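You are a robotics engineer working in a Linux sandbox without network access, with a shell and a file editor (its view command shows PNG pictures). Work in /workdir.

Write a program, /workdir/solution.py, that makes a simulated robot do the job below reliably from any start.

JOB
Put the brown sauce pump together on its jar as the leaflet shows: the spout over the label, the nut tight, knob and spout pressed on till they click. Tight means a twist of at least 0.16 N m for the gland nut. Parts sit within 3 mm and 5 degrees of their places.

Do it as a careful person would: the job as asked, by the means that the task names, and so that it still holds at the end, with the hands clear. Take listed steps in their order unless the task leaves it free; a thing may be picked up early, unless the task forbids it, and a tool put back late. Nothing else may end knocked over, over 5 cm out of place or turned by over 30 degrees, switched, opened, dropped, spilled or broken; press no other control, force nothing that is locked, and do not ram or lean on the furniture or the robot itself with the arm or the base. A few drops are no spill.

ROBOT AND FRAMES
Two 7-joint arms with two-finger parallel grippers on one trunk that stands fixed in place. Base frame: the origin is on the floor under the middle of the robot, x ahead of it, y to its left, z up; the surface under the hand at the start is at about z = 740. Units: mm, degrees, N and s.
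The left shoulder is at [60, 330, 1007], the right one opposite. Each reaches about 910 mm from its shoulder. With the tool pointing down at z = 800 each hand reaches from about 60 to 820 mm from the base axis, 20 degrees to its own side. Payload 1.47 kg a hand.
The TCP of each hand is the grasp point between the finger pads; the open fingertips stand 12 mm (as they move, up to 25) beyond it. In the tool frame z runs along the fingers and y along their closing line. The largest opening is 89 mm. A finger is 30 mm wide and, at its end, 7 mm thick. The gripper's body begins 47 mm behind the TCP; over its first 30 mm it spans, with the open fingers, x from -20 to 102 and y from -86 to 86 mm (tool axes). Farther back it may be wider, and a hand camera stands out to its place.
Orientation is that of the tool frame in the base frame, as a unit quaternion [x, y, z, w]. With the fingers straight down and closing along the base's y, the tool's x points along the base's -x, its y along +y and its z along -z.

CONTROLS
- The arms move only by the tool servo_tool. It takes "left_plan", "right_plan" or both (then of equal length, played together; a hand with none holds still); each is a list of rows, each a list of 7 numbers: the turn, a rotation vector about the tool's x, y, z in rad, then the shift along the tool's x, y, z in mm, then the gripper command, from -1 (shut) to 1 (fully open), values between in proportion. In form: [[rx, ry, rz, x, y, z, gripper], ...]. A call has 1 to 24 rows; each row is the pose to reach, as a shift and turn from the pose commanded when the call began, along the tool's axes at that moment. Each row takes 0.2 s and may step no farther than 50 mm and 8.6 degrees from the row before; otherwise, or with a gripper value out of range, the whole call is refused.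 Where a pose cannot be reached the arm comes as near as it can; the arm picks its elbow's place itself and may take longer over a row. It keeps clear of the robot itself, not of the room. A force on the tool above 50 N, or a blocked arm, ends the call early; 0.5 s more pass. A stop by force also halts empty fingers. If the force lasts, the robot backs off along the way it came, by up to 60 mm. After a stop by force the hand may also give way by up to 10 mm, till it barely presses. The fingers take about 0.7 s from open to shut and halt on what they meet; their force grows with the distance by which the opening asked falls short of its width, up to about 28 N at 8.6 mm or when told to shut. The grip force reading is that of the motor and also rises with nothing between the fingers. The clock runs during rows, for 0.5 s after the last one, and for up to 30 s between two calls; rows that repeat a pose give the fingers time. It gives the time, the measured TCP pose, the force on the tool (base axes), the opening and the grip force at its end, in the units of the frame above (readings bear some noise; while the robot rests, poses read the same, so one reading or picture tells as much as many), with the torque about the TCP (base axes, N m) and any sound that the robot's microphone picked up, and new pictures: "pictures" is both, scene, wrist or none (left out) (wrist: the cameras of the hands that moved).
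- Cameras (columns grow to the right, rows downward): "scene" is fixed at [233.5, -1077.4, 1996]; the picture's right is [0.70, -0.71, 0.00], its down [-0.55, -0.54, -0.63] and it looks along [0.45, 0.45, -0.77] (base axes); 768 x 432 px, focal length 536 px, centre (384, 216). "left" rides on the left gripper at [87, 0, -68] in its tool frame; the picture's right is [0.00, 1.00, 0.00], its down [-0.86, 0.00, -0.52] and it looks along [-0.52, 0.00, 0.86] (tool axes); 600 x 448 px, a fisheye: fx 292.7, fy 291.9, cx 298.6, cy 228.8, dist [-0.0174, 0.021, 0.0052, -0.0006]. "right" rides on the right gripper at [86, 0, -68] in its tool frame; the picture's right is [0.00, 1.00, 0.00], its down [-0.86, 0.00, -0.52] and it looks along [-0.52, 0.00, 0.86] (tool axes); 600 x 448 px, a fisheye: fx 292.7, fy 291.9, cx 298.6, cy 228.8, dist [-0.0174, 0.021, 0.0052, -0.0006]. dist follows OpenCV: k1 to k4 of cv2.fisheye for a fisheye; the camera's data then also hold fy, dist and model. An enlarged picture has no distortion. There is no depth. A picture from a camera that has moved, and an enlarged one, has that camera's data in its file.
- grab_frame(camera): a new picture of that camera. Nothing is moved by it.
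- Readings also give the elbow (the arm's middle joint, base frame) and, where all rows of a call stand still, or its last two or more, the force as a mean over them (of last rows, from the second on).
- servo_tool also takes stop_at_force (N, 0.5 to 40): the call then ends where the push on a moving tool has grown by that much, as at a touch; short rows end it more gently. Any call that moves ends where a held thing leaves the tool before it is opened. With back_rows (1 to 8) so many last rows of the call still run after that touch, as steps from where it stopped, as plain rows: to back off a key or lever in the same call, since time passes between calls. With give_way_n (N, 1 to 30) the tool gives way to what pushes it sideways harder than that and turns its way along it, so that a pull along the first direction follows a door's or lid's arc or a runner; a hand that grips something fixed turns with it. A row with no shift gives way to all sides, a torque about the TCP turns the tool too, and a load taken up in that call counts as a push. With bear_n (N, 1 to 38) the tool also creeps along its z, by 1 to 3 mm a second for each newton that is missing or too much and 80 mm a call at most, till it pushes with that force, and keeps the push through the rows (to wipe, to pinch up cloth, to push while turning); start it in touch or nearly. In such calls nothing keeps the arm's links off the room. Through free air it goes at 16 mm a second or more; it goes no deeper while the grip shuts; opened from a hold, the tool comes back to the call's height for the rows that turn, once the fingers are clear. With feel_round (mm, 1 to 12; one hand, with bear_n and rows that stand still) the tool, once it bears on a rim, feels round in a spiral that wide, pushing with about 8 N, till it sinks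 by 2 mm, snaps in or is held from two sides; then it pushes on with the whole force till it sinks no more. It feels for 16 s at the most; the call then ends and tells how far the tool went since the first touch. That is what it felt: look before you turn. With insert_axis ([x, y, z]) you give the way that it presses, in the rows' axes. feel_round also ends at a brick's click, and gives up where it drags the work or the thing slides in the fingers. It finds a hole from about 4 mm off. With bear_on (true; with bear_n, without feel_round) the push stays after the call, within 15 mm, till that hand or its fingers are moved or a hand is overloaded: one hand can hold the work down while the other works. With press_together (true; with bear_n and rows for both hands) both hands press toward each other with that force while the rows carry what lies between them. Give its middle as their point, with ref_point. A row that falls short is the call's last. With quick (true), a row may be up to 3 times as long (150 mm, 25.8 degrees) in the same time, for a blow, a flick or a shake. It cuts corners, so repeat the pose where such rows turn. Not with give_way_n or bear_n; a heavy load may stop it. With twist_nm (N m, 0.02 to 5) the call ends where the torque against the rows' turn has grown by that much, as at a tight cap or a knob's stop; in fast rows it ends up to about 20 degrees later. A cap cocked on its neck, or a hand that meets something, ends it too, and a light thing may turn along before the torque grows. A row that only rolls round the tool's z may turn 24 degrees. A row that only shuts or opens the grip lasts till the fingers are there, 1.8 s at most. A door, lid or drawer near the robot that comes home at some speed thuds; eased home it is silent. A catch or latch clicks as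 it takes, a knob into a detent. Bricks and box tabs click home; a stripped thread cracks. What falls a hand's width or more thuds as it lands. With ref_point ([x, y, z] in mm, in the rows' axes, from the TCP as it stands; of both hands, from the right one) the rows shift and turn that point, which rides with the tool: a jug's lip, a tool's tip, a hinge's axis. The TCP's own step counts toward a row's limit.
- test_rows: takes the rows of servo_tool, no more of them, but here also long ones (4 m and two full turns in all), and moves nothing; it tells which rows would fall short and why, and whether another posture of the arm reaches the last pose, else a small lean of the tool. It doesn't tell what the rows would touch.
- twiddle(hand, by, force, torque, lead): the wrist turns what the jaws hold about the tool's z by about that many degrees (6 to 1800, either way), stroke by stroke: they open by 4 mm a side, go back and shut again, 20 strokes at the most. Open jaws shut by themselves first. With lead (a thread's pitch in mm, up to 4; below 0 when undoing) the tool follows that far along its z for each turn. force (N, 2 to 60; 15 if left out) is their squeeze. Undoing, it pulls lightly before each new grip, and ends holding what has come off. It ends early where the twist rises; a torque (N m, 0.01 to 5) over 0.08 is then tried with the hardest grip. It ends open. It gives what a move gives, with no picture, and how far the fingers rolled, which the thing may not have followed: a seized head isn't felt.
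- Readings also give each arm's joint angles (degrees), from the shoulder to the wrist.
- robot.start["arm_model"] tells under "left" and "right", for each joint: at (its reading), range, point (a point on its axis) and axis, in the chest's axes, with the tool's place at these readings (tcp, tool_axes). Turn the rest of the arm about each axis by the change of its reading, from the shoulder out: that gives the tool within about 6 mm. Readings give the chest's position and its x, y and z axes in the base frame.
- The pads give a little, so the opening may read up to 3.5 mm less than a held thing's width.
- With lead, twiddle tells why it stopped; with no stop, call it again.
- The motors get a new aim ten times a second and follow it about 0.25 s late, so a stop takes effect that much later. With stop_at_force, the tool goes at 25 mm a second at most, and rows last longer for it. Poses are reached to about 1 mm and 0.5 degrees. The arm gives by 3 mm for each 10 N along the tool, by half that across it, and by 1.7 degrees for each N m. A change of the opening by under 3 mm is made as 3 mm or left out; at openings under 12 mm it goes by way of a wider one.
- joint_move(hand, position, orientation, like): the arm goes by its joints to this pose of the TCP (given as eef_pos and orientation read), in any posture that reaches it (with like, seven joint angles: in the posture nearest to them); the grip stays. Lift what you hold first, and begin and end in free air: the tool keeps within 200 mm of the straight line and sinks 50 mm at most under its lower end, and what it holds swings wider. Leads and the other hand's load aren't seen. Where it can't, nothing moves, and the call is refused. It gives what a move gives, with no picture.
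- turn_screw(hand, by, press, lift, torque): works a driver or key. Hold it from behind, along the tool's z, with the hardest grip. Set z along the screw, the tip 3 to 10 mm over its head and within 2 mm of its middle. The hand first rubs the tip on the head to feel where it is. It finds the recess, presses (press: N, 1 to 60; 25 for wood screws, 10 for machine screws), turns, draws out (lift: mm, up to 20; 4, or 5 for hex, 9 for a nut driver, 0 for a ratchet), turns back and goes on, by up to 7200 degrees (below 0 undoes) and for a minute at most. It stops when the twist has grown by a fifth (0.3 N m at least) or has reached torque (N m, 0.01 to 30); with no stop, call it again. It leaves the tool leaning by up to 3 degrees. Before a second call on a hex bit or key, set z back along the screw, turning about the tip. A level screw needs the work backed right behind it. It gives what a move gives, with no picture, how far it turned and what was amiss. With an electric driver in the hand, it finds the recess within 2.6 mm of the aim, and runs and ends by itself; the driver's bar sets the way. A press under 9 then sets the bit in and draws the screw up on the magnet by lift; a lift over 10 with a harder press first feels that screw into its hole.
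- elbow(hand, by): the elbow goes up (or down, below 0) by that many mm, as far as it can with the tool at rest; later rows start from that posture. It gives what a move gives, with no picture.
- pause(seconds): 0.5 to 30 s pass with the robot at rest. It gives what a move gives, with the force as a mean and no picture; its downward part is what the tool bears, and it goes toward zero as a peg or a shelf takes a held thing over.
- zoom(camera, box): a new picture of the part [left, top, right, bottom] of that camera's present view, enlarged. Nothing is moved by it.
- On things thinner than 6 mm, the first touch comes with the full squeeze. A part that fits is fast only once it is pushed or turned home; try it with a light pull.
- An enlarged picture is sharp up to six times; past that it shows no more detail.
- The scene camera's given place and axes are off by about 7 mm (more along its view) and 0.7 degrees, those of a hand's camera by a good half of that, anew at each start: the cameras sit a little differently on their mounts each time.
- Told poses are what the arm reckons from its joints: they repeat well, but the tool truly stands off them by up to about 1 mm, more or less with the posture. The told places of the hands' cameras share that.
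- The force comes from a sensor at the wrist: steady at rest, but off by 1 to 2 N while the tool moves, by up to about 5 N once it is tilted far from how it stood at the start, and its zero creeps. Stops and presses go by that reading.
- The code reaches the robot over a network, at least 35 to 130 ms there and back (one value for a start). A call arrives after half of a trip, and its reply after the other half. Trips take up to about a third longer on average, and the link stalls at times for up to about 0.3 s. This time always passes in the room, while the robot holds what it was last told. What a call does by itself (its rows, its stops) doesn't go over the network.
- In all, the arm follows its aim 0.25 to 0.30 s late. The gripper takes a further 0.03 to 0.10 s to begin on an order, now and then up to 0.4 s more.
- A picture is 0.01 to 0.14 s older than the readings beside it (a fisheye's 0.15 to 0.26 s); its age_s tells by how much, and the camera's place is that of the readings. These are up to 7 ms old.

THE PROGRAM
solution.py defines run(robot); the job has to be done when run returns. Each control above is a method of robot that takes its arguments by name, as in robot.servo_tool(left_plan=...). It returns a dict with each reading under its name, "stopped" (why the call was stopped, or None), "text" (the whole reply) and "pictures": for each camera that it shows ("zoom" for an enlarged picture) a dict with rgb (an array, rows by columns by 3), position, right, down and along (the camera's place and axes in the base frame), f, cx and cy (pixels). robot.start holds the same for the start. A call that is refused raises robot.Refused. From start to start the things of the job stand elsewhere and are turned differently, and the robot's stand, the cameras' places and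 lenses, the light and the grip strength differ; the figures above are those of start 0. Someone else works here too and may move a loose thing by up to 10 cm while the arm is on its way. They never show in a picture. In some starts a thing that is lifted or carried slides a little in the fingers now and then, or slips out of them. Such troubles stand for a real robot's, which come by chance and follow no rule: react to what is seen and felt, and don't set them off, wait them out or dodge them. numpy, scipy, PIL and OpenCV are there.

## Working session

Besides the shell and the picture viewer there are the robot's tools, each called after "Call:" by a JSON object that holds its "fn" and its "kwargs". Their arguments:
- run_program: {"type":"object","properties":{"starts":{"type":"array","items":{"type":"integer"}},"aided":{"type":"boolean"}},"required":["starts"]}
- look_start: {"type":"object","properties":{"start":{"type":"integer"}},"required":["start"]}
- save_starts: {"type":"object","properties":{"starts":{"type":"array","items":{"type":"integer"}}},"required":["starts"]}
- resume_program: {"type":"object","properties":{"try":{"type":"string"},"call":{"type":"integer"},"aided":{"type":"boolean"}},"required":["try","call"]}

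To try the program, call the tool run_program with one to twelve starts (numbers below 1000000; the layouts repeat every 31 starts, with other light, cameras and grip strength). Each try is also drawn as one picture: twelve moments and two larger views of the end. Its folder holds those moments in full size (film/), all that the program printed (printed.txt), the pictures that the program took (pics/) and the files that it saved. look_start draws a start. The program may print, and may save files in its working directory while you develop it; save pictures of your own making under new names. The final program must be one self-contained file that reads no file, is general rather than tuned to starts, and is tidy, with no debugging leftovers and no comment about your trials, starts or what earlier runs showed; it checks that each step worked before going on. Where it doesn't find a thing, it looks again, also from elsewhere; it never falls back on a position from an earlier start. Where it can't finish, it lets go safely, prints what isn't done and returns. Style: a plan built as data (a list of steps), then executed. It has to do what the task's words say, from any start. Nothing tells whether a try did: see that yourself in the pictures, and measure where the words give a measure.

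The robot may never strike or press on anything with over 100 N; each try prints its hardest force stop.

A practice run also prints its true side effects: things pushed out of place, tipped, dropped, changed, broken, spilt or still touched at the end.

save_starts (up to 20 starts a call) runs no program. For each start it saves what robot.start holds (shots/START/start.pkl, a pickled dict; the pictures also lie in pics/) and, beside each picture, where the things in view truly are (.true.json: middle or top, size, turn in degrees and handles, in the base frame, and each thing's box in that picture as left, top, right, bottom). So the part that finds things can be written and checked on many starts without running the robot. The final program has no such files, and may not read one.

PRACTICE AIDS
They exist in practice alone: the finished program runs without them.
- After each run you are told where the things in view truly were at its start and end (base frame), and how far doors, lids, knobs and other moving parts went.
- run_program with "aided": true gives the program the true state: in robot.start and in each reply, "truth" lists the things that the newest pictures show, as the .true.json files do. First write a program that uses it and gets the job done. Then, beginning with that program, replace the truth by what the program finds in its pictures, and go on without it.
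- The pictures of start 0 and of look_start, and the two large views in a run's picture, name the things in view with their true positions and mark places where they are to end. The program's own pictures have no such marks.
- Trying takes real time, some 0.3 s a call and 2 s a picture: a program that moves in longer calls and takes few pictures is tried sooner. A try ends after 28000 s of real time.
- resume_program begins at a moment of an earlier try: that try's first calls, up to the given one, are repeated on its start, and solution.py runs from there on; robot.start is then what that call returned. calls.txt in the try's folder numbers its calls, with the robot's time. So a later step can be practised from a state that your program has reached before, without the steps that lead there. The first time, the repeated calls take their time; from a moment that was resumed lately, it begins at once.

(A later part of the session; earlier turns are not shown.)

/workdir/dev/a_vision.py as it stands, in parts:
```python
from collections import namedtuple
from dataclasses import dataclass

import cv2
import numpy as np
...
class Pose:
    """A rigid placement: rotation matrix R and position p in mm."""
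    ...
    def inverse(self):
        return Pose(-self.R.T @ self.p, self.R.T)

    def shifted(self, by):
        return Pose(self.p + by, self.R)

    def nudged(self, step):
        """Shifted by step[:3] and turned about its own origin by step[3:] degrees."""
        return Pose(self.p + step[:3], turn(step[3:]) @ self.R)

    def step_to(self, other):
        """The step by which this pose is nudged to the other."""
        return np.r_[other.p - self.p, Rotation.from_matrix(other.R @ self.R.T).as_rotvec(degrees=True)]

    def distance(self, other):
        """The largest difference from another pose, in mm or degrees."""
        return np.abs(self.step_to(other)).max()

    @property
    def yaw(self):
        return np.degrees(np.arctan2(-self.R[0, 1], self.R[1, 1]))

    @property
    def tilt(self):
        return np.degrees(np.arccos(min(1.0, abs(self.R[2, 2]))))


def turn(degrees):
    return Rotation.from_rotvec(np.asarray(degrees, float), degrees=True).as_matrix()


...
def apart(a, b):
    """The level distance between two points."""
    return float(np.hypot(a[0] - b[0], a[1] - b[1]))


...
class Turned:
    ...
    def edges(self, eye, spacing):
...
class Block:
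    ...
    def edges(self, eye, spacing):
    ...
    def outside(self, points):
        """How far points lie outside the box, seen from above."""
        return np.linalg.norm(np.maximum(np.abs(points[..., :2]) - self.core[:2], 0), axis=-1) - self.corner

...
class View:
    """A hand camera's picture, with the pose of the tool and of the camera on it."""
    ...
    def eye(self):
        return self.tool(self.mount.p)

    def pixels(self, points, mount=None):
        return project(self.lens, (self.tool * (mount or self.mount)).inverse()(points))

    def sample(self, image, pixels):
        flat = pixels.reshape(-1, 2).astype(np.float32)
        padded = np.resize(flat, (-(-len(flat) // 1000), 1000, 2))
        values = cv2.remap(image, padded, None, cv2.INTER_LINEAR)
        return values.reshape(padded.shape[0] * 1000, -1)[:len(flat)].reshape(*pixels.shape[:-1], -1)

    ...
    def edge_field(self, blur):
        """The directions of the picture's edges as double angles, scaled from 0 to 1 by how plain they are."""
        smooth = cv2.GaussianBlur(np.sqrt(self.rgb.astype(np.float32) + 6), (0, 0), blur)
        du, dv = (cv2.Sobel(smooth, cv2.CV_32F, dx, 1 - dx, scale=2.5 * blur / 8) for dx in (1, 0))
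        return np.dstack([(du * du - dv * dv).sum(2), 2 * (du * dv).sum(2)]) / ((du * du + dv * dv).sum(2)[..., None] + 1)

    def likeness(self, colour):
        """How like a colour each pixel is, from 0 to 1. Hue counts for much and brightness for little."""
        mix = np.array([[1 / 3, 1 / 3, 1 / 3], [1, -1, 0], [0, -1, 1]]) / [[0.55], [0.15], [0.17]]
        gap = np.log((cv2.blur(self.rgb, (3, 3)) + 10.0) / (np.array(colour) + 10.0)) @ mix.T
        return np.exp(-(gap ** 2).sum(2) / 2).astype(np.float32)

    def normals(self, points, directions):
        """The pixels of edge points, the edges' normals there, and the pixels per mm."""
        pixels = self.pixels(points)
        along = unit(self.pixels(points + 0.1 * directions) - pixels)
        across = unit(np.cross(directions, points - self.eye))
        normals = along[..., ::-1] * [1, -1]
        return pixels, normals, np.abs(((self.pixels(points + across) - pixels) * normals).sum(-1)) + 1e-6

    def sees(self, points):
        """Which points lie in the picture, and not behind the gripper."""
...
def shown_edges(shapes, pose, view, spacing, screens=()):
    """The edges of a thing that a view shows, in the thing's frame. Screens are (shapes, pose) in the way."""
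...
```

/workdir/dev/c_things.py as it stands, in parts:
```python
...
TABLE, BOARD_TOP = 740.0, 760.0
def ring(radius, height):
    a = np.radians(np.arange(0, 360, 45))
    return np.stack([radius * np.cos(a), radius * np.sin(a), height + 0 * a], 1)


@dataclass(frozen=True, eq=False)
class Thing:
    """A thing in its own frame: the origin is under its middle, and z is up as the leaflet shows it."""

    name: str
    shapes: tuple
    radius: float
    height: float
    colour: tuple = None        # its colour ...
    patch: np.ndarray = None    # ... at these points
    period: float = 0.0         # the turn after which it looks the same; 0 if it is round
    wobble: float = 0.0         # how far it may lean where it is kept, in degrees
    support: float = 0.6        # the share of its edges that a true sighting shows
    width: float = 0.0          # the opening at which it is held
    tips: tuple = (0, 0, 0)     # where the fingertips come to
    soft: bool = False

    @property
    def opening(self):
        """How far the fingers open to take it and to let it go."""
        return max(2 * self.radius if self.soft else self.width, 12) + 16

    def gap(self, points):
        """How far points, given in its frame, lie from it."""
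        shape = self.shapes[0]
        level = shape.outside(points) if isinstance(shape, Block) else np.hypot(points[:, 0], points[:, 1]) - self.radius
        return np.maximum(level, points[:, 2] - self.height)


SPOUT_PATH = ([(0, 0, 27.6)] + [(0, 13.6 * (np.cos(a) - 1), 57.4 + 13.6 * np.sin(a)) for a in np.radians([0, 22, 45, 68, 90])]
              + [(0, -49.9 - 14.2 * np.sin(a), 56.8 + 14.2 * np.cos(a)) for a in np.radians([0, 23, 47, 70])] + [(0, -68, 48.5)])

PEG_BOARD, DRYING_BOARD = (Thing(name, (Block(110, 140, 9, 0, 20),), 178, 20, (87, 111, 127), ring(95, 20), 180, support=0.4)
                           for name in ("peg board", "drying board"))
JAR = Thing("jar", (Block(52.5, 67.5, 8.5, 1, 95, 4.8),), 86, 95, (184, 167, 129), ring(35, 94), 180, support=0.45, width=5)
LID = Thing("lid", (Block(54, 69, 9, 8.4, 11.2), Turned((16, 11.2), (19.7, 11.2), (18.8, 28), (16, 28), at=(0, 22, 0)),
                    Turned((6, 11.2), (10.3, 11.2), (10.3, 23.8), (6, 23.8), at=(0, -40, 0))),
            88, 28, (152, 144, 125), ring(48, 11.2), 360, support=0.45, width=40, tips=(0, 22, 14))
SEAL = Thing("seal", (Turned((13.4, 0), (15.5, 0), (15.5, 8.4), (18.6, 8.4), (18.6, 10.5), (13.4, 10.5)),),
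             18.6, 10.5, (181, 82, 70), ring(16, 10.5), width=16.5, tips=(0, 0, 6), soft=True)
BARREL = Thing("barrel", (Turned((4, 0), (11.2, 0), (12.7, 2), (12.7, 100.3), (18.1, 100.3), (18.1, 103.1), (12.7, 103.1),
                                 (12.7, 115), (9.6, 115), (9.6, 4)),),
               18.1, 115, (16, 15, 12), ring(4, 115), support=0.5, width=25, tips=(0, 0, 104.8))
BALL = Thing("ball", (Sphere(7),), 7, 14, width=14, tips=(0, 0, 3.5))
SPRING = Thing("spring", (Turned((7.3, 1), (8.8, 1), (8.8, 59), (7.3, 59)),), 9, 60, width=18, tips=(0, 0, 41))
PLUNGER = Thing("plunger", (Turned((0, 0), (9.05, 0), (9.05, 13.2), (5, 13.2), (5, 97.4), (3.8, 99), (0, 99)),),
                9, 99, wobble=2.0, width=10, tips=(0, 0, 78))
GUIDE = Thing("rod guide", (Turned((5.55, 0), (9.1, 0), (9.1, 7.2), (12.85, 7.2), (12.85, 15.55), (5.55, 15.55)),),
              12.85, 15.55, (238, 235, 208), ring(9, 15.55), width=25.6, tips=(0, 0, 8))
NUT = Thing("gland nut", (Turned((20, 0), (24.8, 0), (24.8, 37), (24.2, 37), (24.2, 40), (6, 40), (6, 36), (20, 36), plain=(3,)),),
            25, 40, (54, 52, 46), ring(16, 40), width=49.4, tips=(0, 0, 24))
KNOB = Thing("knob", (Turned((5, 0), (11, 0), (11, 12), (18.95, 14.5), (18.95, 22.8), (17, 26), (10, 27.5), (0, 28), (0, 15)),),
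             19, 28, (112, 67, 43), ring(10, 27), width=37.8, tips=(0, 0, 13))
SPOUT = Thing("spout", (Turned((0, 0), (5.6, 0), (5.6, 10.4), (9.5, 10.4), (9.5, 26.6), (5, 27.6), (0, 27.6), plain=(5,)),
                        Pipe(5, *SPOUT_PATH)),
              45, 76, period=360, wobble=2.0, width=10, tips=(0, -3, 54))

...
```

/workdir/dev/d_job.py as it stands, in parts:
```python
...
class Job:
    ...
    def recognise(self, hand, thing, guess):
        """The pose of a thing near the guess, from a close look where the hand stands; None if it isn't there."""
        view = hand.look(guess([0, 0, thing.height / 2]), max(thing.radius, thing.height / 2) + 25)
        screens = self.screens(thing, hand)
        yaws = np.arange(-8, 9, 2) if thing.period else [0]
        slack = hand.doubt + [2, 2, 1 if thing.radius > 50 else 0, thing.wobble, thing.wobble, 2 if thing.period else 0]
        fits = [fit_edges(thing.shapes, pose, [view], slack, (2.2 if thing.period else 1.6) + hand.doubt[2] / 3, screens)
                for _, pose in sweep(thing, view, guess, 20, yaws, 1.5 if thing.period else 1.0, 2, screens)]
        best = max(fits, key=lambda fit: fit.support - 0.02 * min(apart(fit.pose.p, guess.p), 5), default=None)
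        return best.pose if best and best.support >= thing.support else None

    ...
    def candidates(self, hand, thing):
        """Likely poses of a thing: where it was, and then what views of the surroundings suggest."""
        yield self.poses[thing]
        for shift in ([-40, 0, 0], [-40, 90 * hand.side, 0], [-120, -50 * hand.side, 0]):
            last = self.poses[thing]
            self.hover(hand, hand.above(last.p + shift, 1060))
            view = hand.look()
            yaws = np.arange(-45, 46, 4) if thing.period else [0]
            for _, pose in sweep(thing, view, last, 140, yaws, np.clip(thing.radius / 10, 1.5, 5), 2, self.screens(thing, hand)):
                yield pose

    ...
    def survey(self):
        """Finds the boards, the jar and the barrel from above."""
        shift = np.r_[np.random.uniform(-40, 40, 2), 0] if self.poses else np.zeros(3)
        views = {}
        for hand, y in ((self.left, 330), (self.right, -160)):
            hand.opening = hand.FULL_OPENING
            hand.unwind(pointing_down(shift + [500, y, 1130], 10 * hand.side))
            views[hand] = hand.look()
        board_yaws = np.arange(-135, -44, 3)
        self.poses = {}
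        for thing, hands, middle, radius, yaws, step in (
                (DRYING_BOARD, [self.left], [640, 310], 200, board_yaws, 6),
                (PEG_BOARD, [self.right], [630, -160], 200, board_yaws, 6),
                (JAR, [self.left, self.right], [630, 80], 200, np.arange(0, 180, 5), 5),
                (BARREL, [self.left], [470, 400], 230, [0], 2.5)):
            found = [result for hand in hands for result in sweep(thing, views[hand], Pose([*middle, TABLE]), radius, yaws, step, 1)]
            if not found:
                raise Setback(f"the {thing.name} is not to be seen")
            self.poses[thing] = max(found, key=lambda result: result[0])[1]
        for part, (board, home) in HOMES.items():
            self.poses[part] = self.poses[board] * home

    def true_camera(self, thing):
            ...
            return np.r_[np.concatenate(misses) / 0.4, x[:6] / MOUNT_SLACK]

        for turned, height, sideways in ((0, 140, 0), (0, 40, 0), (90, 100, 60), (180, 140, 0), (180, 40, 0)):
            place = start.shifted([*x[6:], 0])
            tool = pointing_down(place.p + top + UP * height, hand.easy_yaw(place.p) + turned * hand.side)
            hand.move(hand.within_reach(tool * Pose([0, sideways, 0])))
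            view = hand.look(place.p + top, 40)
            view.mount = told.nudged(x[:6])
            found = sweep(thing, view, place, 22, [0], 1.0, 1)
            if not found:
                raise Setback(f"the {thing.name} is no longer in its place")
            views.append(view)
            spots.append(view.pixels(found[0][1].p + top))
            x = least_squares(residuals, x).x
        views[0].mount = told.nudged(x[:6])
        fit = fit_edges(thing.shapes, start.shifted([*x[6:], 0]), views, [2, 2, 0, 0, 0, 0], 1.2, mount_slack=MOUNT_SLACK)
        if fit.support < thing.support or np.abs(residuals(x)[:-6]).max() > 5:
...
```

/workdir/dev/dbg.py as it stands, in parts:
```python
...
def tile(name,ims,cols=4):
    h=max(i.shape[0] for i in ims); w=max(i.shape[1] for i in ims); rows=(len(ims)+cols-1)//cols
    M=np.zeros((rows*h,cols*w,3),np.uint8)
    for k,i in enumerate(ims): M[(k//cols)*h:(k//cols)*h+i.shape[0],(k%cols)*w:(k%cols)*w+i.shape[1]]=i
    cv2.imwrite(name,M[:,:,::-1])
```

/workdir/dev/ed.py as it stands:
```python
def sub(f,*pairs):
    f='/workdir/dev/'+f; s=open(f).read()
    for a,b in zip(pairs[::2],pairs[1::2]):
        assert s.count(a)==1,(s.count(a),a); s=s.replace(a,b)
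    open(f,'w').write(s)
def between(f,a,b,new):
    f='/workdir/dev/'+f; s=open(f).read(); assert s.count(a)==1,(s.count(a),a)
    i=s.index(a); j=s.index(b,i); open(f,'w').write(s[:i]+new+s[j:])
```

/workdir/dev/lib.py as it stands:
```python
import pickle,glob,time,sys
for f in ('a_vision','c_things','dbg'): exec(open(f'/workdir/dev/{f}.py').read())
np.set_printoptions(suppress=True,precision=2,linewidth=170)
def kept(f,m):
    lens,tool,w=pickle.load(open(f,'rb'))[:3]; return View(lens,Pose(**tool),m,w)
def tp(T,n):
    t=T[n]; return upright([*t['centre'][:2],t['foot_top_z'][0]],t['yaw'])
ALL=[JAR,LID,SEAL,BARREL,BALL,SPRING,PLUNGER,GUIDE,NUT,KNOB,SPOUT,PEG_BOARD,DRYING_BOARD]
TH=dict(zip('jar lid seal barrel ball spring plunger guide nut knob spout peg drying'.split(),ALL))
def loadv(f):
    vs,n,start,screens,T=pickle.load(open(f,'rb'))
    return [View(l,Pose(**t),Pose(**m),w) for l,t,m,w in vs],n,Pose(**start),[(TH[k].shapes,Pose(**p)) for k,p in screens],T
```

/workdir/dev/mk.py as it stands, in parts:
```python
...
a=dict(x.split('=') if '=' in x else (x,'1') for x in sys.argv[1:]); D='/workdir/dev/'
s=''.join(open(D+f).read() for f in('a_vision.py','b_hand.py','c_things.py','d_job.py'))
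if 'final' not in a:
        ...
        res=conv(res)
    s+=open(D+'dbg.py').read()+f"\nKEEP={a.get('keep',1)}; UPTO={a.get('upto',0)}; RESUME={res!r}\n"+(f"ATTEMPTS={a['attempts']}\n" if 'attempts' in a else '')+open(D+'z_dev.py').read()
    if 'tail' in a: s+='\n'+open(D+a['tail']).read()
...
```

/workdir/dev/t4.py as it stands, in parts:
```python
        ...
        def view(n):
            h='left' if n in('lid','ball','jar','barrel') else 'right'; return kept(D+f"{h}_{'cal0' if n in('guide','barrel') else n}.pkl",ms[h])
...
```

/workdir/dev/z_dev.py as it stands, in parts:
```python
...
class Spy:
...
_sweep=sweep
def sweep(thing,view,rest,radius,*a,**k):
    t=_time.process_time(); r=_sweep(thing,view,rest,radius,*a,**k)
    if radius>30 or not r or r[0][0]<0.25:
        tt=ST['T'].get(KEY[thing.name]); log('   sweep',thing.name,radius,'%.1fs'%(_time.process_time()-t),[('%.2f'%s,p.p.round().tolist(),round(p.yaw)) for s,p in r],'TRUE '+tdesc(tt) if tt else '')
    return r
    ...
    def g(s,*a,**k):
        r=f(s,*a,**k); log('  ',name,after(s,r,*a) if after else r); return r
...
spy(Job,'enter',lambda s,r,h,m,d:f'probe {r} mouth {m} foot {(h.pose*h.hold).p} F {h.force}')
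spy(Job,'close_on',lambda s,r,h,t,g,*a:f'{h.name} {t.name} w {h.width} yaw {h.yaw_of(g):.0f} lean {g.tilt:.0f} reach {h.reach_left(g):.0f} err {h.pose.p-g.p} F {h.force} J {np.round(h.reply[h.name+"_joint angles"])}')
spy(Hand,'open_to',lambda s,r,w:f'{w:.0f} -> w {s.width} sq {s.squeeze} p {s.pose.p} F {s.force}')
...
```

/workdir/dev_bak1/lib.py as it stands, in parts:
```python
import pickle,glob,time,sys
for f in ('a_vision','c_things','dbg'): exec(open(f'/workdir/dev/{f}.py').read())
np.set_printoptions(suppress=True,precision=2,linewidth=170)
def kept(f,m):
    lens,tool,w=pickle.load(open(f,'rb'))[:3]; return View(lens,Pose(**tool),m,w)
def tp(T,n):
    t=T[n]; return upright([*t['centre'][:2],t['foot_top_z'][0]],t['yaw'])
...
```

```bash
cd /workdir/dev; cat > q1.py <<'E'
from lib import *
def lv(f):
    vs,T=pickle.load(open(f,'rb')); l,t,m,w=vs[0]; return View(l,Pose(**t),Pose(**m),w)
if __name__=='__main__':
    ims=[]
    for s in (6,8,10,13,18,3):
        ims.append(lv(f'/workdir/runs/030_start{s}/o{4 if s%2 else 3}.pkl').rgb)
        T,P=pickle.load(open(f'/workdir/runs/030_start{s}/T.pkl','rb'))
        print(s,{k:(t['centre'],t['yaw'],t['tilt']) for k,t in T.items() if k not in('jar','lid','peg','drying')})
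    tile('/tmp/a.jpg',ims,3)
E
python3 q1.py
```

```text
6 {'seal': ([506.0, 37.0, 748.0], -74.0, 11), 'barrel': ([509.0, 20.0, 769.0], -174.0, 79), 'ball': ([571.0, 263.0, 767.0], -22.0, 3), 'spring': ([641.0, -318.0, 749.0], 155.0, 90), 'plunger': ([405.0, -409.0, 747.0], 163.0, 93), 'guide': ([612.0, -125.0, 772.0], -173.0, 90), 'nut': ([274.0, -242.0, 760.0], -133.0, 180), 'knob': ([170.0, 307.0, 756.0], -2.0, 101), 'spout': ([437.0, -289.0, 748.0], 157.0, 96), 'leaflet': ([856.0, 90.0, 873.0], -92.0, 0)}
8 {'seal': ([462.0, -377.0, 745.0], -127.0, 0), 'barrel': ([534.0, 192.0, 766.0], -44.0, 75), 'ball': ([639.0, 115.0, 747.0], -12.0, 1), 'spring': ([390.0, -122.0, 749.0], 0.0, 90), 'plunger': ([615.0, -169.0, 767.0], -170.0, 93), 'guide': ([605.0, 91.0, 751.0], -14.0, 62), 'nut': ([585.0, -358.0, 760.0], -156.0, 0), 'knob': ([468.0, -253.0, 774.0], 164.0, 180), 'spout': ([613.0, -169.0, 777.0], -154.0, 90), 'leaflet': ([888.0, 80.0, 873.0], -96.0, 0)}
10 {'seal': ([619.0, 131.0, 745.0], 144.0, 180), 'barrel': ([479.0, 360.0, 756.0], -160.0, 87), 'ball': ([375.0, 245.0, 747.0], -70.0, 3), 'spring': ([438.0, -204.0, 749.0], -63.0, 90), 'plunger': ([601.0, -90.0, 767.0], 173.0, 93), 'guide': ([599.0, -401.0, 748.0], -92.0, 180), 'nut': ([351.0, -400.0, 765.0], 110.0, 90), 'knob': ([619.0, -171.0, 774.0], 172.0, 180), 'spout': ([599.0, -366.0, 758.0], 28.0, 114)}
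13 {'seal': ([247.0, -281.0, 745.0], -4.0, 0), 'barrel': ([662.0, 450.0, 772.0], -13.0, 90), 'ball': ([367.0, 229.0, 747.0], -29.0, 2), 'spring': ([594.0, -362.0, 749.0], -169.0, 90), 'plunger': ([405.0, -317.0, 747.0], -177.0, 93), 'guide': ([658.0, -346.0, 748.0], -69.0, 180), 'nut': ([549.0, -125.0, 780.0], -117.0, 0), 'knob': ([572.0, -163.0, 776.0], 115.0, 62), 'spout': ([630.0, -120.0, 768.0], -120.0, 96), 'leaflet': ([895.0, 115.0, 873.0], -82.0, 0)}
18 {'seal': ([348.0, -339.0, 745.0], -160.0, 180), 'barrel': ([625.0, 494.0, 766.0], -153.0, 101), 'ball': ([450.0, 346.0, 747.0], -37.0, 5), 'spring': ([466.0, -341.0, 749.0], -176.0, 90), 'plunger': ([558.0, -500.0, 747.0], 177.0, 93), 'guide': ([625.0, -343.0, 748.0], -79.0, 0), 'nut': ([323.0, -198.0, 760.0], -153.0, 180), 'knob': ([422.0, -23.0, 758.0], 59.0, 78), 'spout': ([589.0, -252.0, 758.0], 112.0, 98), 'leaflet': ([881.0, -5.0, 873.0], -90.0, 0)}
3 {'seal': ([502.0, -181.0, 765.0], -154.0, 0), 'barrel': ([284.0, 125.0, 755.0], 51.0, 87), 'spring': ([403.0, -395.0, 749.0], 165.0, 90), 'plunger': ([360.0, -540.0, 747.0], 168.0, 94), 'guide': ([279.0, -126.0, 751.0], 128.0, 62), 'nut': ([548.0, -336.0, 760.0], 146.0, 180), 'knob': ([570.0, -457.0, 754.0], 168.0, 180), 'spout': ([682.0, -28.0, 760.0], -129.0, 98), 'ball': ([1074.0, 317.0, 747.0], -108.0, 124), 'leaflet': ([940.0, -19.0, 873.0], -87.0, 0)}
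```

View /tmp/a.jpg

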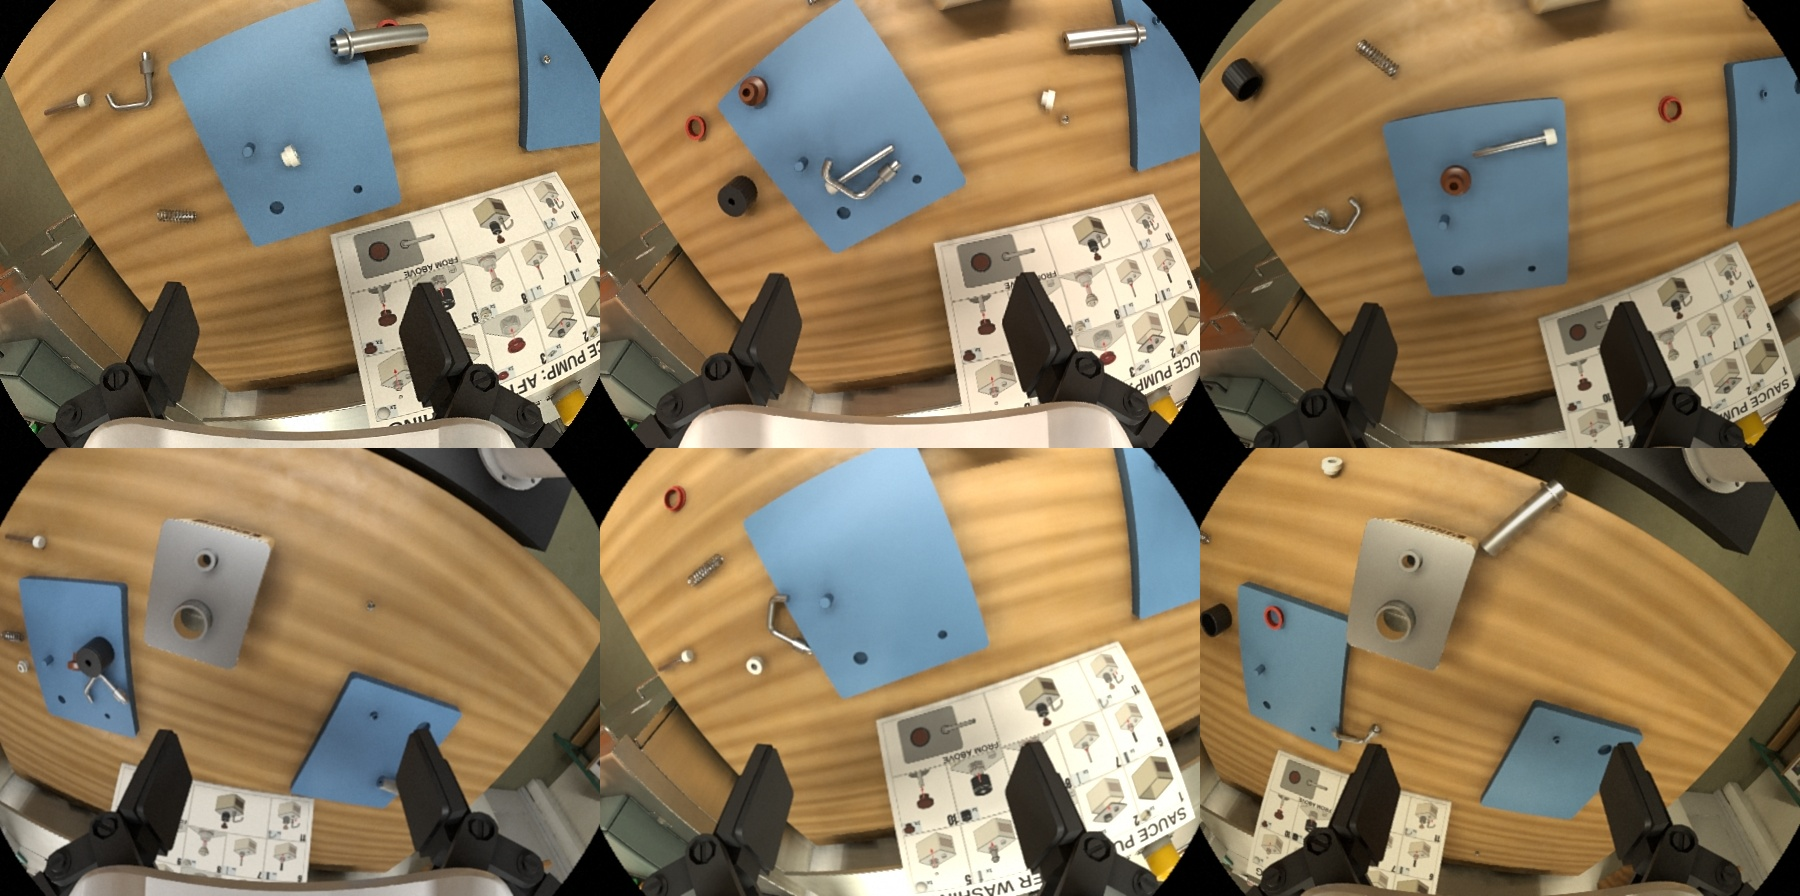

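```bash
cd /workdir/dev; cp -r /workdir/dev /workdir/dev_bak2; cat > p3.py <<'E'
from ed import *
between('a_vision.py','def sweep(thing','    return best','''def sweep(thing, view, poses, radius, step, count=3, screens=()):
    """The likeliest places of a thing, shifted from one of the poses by up to radius, with their scores."""
    blur = max(0.55 * step * view.lens["f"] / np.linalg.norm(poses[0].p - view.eye), 1.0)
    field = view.edge_field(blur)
    likeness = view.likeness(thing.colour) if thing.colour else None
    tiles = int(radius / 40) + 1
    middles = (np.arange(tiles) + 0.5) / tiles * 2 * radius - radius
    span = np.arange(-round(radius / tiles / step), round(radius / tiles / step) + 1) * step
    offsets = np.array([[x, y, 0] for x in span for y in span])
    results = []
    for pose in (pose.shifted([x, y, 0]) for x in middles for y in middles for pose in poses):
        points, directions = shown_edges(thing.shapes, pose, view, max(thing.radius / 6, 2.0), screens)
        if len(points) < 10:
            continue
        u, v = view.normals(pose(points), directions @ pose.R.T)[1].T
        along = view.sample(field, view.pixels(pose(points) + offsets[:, None]))
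        scores = (along * np.stack([u * u - v * v, 2 * u * v], 1)).sum((1, 2)) / (len(points) + 10)
        if thing.colour and (thing.dyed or pose.tilt < 30):
            scores *= 0.25 + 0.75 * view.sample(likeness, view.pixels(pose(thing.patch) + offsets[:, None])).mean((1, 2))
        results += [(scores[k], pose.shifted(offsets[k])) for k in np.argsort(-scores)[:25]]
    best = []
    for score, pose in sorted(results, key=lambda result: -result[0]):
        if score > 0.08 and len(best) < count and all(thing.mismatch(pose, other) > 3 * step for _, other in best):
            best.append((score, pose))
''')
sub('a_vision.py','np.arccos(min(1.0, abs(self.R[2, 2])))','np.arccos(np.clip(self.R[2, 2], -1, 1))',
'''    @property
    def yaw(self):''','''    def turned(self, yaws, pivot=(0, 0, 0)):
        """This pose turned by each of the yaws, about the vertical through a point of its own."""
        pivot = Pose(pivot)
        return [(self * pivot).nudged([0, 0, 0, 0, 0, yaw]) * pivot.inverse() for yaw in yaws]

    @property
    def yaw(self):''',
'''    def likeness(self, colour):''','''    def corners(self):
        """How strongly the picture changes in all directions round each pixel."""
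        return sum(cv2.cornerMinEigenVal(np.sqrt(plane.astype(np.float32) + 6), 9) for plane in cv2.split(self.rgb))

    def likeness(self, colour):''')
sub('a_vision.py','from dataclasses import dataclass\n','from dataclasses import dataclass\nfrom functools import cached_property\n')
between('c_things.py','@dataclass(frozen=True, eq=False)','SPOUT_PATH =','''@dataclass(frozen=True, eq=False)
class Thing:
    """A thing in its own frame: the origin is under its middle, and z is up as the leaflet shows it."""

    name: str
    shapes: tuple
    radius: float
    height: float
    colour: tuple = None        # its colour ...
    patch: np.ndarray = None    # ... at these points
    dyed: bool = False          # it has that colour all over
    period: float = 0.0         # the turn after which it looks the same; 0 if it is round
    wobble: float = 0.0         # how far it may lean where it is kept, in degrees
    support: float = 0.6        # the share of its edges that a true sighting shows
    width: float = 0.0          # the opening at which it is held
    tips: tuple = (0, 0, 0)     # where the fingertips come to
    soft: bool = False
    rests: tuple = (0,)         # the tilts at which it can come to rest
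    waist: float = 0.0          # the height at which it is taken when it has fallen over

    @property
    def opening(self):
        """How far the fingers open to take it and to let it go."""
        return max(2 * self.radius if self.soft else self.width, 12) + 16

    @cached_property
    def points(self):
        """Points all over it."""
        eyes = 900 * np.vstack([np.eye(3), -np.eye(3)]) + 5
        return np.vstack([tuple(shape.edges(eye, 5.0))[0] for shape in self.shapes for eye in eyes])

    @cached_property
    def middle(self):
        return (self.points.min(0) + self.points.max(0)) / 2

    @cached_property
    def size(self):
        """The radius of the ball round its middle that holds it."""
        return np.linalg.norm(self.points - self.middle, axis=1).max()

    def gap(self, points):
        """How far points, given in its frame, lie from it."""
        shape = self.shapes[0]
        level = shape.outside(points) if isinstance(shape, Block) else np.hypot(*(points - self.middle).T[:2]) - self.radius
        return np.maximum(level, np.abs(points[:, 2] - self.height / 2) - self.height / 2)

    def mismatch(self, one, other):
        """How far its foot or its top moves between two poses."""
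        ends = [[0, 0, 0], [0, 0, self.height]]
        return np.linalg.norm(one(ends) - other(ends), axis=1).max()

    def resting(self, point):
        """All poses in which it can rest with its middle over a point of a level surface."""
        poses = []
        for tilt in self.rests:
            tilted = Pose(R=turn([0, tilt, 0]))
            pose = tilted.shifted(point - [*tilted(self.middle)[:2], tilted(self.points)[:, 2].min()])
            count = int(np.clip(1.1 * self.size, 24, 60)) if tilt % 180 or self.period else 1
            poses += pose.turned(np.arange(count) * 360 / count, self.middle)
        return poses


''')
sub('c_things.py','ring(95, 20), 180, support','ring(95, 20), period=180, support','ring(35, 94), 180,','ring(35, 94), period=180,','ring(48, 11.2), 360,','ring(48, 11.2), period=360,',
'width=16.5, tips=(0, 0, 6), soft=True','dyed=True, width=16.5, tips=(0, 0, 6), soft=True, rests=(0, 180), waist=5',
'tips=(0, 0, 104.8)','tips=(0, 0, 104.8), rests=(0, 87), waist=60',
'tips=(0, 0, 41)','tips=(0, 0, 41), rests=(0, 90), waist=30',
'tips=(0, 0, 78)','tips=(0, 0, 78), rests=(0, 93), waist=55',
'width=25.6, tips=(0, 0, 8)','dyed=True, width=25.6, tips=(0, 0, 8), rests=(0, 62, 90, 180), waist=11',
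'width=49.4, tips=(0, 0, 24)','dyed=True, width=49.4, tips=(0, 0, 24), rests=(0, 90, 180), waist=20',
'width=37.8, tips=(0, 0, 13)','dyed=True, width=37.8, tips=(0, 0, 13), rests=(0, 62, 90, 180), waist=18.5',
'tips=(0, -3, 54)','tips=(0, -3, 54), rests=(-96, 96), waist=46')
sub('d_job.py','sweep(thing, view, guess, 20, yaws, 1.5','sweep(thing, view, guess.turned(yaws), 20, 1.5',
'sweep(thing, view, last, 140, yaws, np.clip','sweep(thing, view, last.turned(yaws), 140, np.clip',
'sweep(thing, views[hand], Pose([*middle, TABLE]), radius, yaws, step, 1)','sweep(thing, views[hand], Pose([*middle, TABLE]).turned(yaws), radius, step, 1)',
'sweep(thing, view, place, 22, [0], 1.0, 1)','sweep(thing, view, [place], 22, 1.0, 1)')
sub('z_dev.py',"lean {g.tilt:.0f}","lean {180-g.tilt:.0f}")
E
python3 p3.py; grep -n "tilt" d_job.py b_hand.py
cat > q2.py <<'E'
from q1 import *
def floor(poses,points):
    z=np.full(len(points),TABLE)
    for th,top in((PEG_BOARD,20),(DRYING_BOARD,20),(LID,11.2)):
        p=poses[th]; z=np.where(th.shapes[0].outside(p.inverse()(points))<0,np.maximum(z,p.p[2]+top),z)
    return z
def landmarks(poses,view,part,far):
    relief=view.corners()
    for thing,pose in poses.items():
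        if thing is not part and thing.radius<50:
            hull=cv2.convexHull(view.pixels(pose(thing.points)).astype(np.int32)); cv2.fillConvexPoly(relief,hull,0); cv2.polylines(relief,[hull],True,0,7)
    span=np.arange(-220,221,4.0); grid=np.array([[x,y,0] for x in span for y in span])+[*view.eye[:2],0]
    grid[:,2]=floor(poses,grid); grid=grid[view.sees(grid)&(grid[:,0]<far)]
    strength=view.sample(relief,view.pixels(grid))[:,0]; out=[]
    for _ in range(12):
        k=strength.argmax(); out.append((strength[k],grid[k])); strength[np.hypot(*(grid-grid[k]).T[:2])<25]=0
    return out
if __name__=='__main__':
  for s in (6,8,10,13,18):
    T,P=pickle.load(open(f'/workdir/runs/030_start{s}/T.pkl','rb')); poses={t:Pose(**P[t.name]) for t in(PEG_BOARD,DRYING_BOARD,LID,JAR)}
    V=[lv(f'/workdir/runs/030_start{s}/o{k}.pkl') for k in range(8)]
    L=[landmarks(poses,v,None,poses[DRYING_BOARD].p[0]+180) for v in V]
    for n in 'seal barrel ball spring plunger guide nut knob spout'.split():
        c=np.array(T[n]['centre']); k=np.argmin([apart(v.eye,c) for v in V])
        m=[(i,'%.3f'%a,round(apart(p,c))) for i,(a,p) in enumerate(L[k]) if apart(p,c)<TH[n].size+12]
        print(s,n,'view',k,round(apart(V[k].eye,c)),m,'last %.3f'%L[k][-1][0])
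    ims=[]
    for v,l in zip(V,L):
        im=v.rgb.copy()
        for a,p in l: cv2.circle(im,tuple(v.pixels(p).astype(int).tolist()),7,(255,0,255) if a>0.01 else (0,255,0),1)
        ims.append(im)
    if s==8: tile('/tmp/a.jpg',ims,3)
E
python3 q2.py
```

```text
6 seal view 5 63 [(9, '1.710', 15)] last 1.224
6 barrel view 5 80 [(1, '11.109', 53), (3, '8.073', 55), (5, '4.244', 25), (6, '3.938', 34), (9, '1.710', 31)] last 1.224
6 ball view 7 87 [(0, '8.646', 6)] last 0.129
6 spring view 1 123 [(3, '4.957', 25), (4, '4.189', 27), (9, '2.589', 1)] last 1.429
6 plunger view 0 157 [(0, '13.612', 30), (10, '2.280', 50)] last 1.232
6 guide view 3 105 [(5, '3.658', 13)] last 2.315
6 nut view 0 57 [(2, '7.062', 15), (7, '3.364', 25), (8, '2.523', 29)] last 1.232
6 knob view 6 136 [] last 0.270
6 spout view 1 83 [(7, '3.314', 38), (8, '2.849', 37), (10, '1.656', 33)] last 1.429
8 seal view 1 102 [(8, '2.846', 14)] last 0.775
8 barrel view 5 96 [(3, '7.046', 65), (5, '6.170', 51), (6, '3.994', 57)] last 1.391
8 ball view 5 122 [(4, '6.448', 4)] last 1.391
8 spring view 2 99 [(2, '4.788', 20), (4, '3.975', 24), (7, '1.646', 35)] last 0.994
8 plunger view 3 129 [(1, '6.913', 45), (5, '4.172', 35), (6, '3.343', 42), (10, '2.354', 38)] last 2.025
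8 guide view 5 87 [(7, '3.436', 11)] last 1.391
8 nut view 1 90 [(4, '6.946', 10)] last 0.775
8 knob view 1 68 [(2, '13.899', 7)] last 0.775
8 spout view 3 128 [(1, '6.913', 45), (5, '4.172', 36), (6, '3.343', 44), (10, '2.354', 37)] last 2.025
10 seal view 5 109 [(6, '1.339', 13), (10, '0.377', 12)] last 0.363
10 barrel view 7 49 [(0, '9.066', 51), (1, '6.093', 60), (6, '0.974', 46), (11, '0.384', 54)] last 0.384
10 ball view 6 110 [(1, '6.113', 1)] last 0.192
10 spring view 1 118 [(6, '2.519', 32)] last 1.021
10 plunger view 3 88 [(1, '6.739', 39), (11, '0.347', 50)] last 0.347
10 guide view 1 137 [(1, '6.923', 22), (5, '2.654', 14)] last 1.021
10 nut view 0 123 [(2, '3.949', 39), (3, '3.636', 42), (4, '3.024', 20), (6, '1.682', 22)] last 0.227
10 knob view 3 139 [(2, '5.494', 14), (7, '0.968', 12)] last 0.347
10 spout view 1 111 [(1, '6.923', 55), (3, '4.333', 34), (5, '2.654', 33), (8, '1.973', 43)] last 1.021
13 seal view 0 56 [(4, '1.326', 10), (9, '0.500', 19)] last 0.338
13 barrel view 7 177 [(0, '4.873', 49), (1, '4.557', 70), (4, '1.389', 45), (5, '1.227', 61), (6, '0.681', 24)] last 0.245
13 ball view 6 120 [(2, '2.317', 4)] last 0.076
13 spring view 1 101 [(4, '4.743', 24), (7, '2.606', 26)] last 1.319
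13 plunger view 0 106 [(0, '9.059', 36), (6, '0.979', 52)] last 0.338
13 guide view 1 147 [(0, '18.554', 7)] last 1.319
13 nut view 3 54 [(0, '8.656', 6), (8, '1.954', 35)] last 1.055
13 knob view 3 99 [(8, '1.954', 18), (10, '1.316', 17)] last 1.055
13 spout view 3 118 [(1, '7.252', 31), (3, '6.574', 53), (5, '2.924', 33), (6, '2.351', 48), (7, '1.956', 43)] last 1.055
18 seal view 0 66 [(9, '0.464', 18), (10, '0.440', 15)] last 0.288
18 barrel view 7 187 [(1, '2.041', 28), (3, '1.673', 43), (4, '1.317', 59), (6, '0.671', 61), (7, '0.369', 32), (11, '0.310', 36)] last 0.310
18 ball view 7 77 [(2, '2.026', 4)] last 0.310
18 spring view 1 73 [(4, '5.578', 23), (6, '4.825', 29), (11, '1.793', 6)] last 1.793
18 plunger view 1 209 [(7, '4.656', 38)] last 1.793
18 guide view 1 114 [(0, '21.551', 6)] last 1.793
18 nut view 0 96 [(0, '5.173', 9), (5, '1.665', 20), (8, '1.005', 32)] last 0.288
18 knob view 3 114 [] last 0.359
18 spout view 1 79 [(2, '7.848', 36), (5, '5.532', 44), (8, '2.800', 34), (9, '2.671', 53), (10, '2.270', 63)] last 1.793
```

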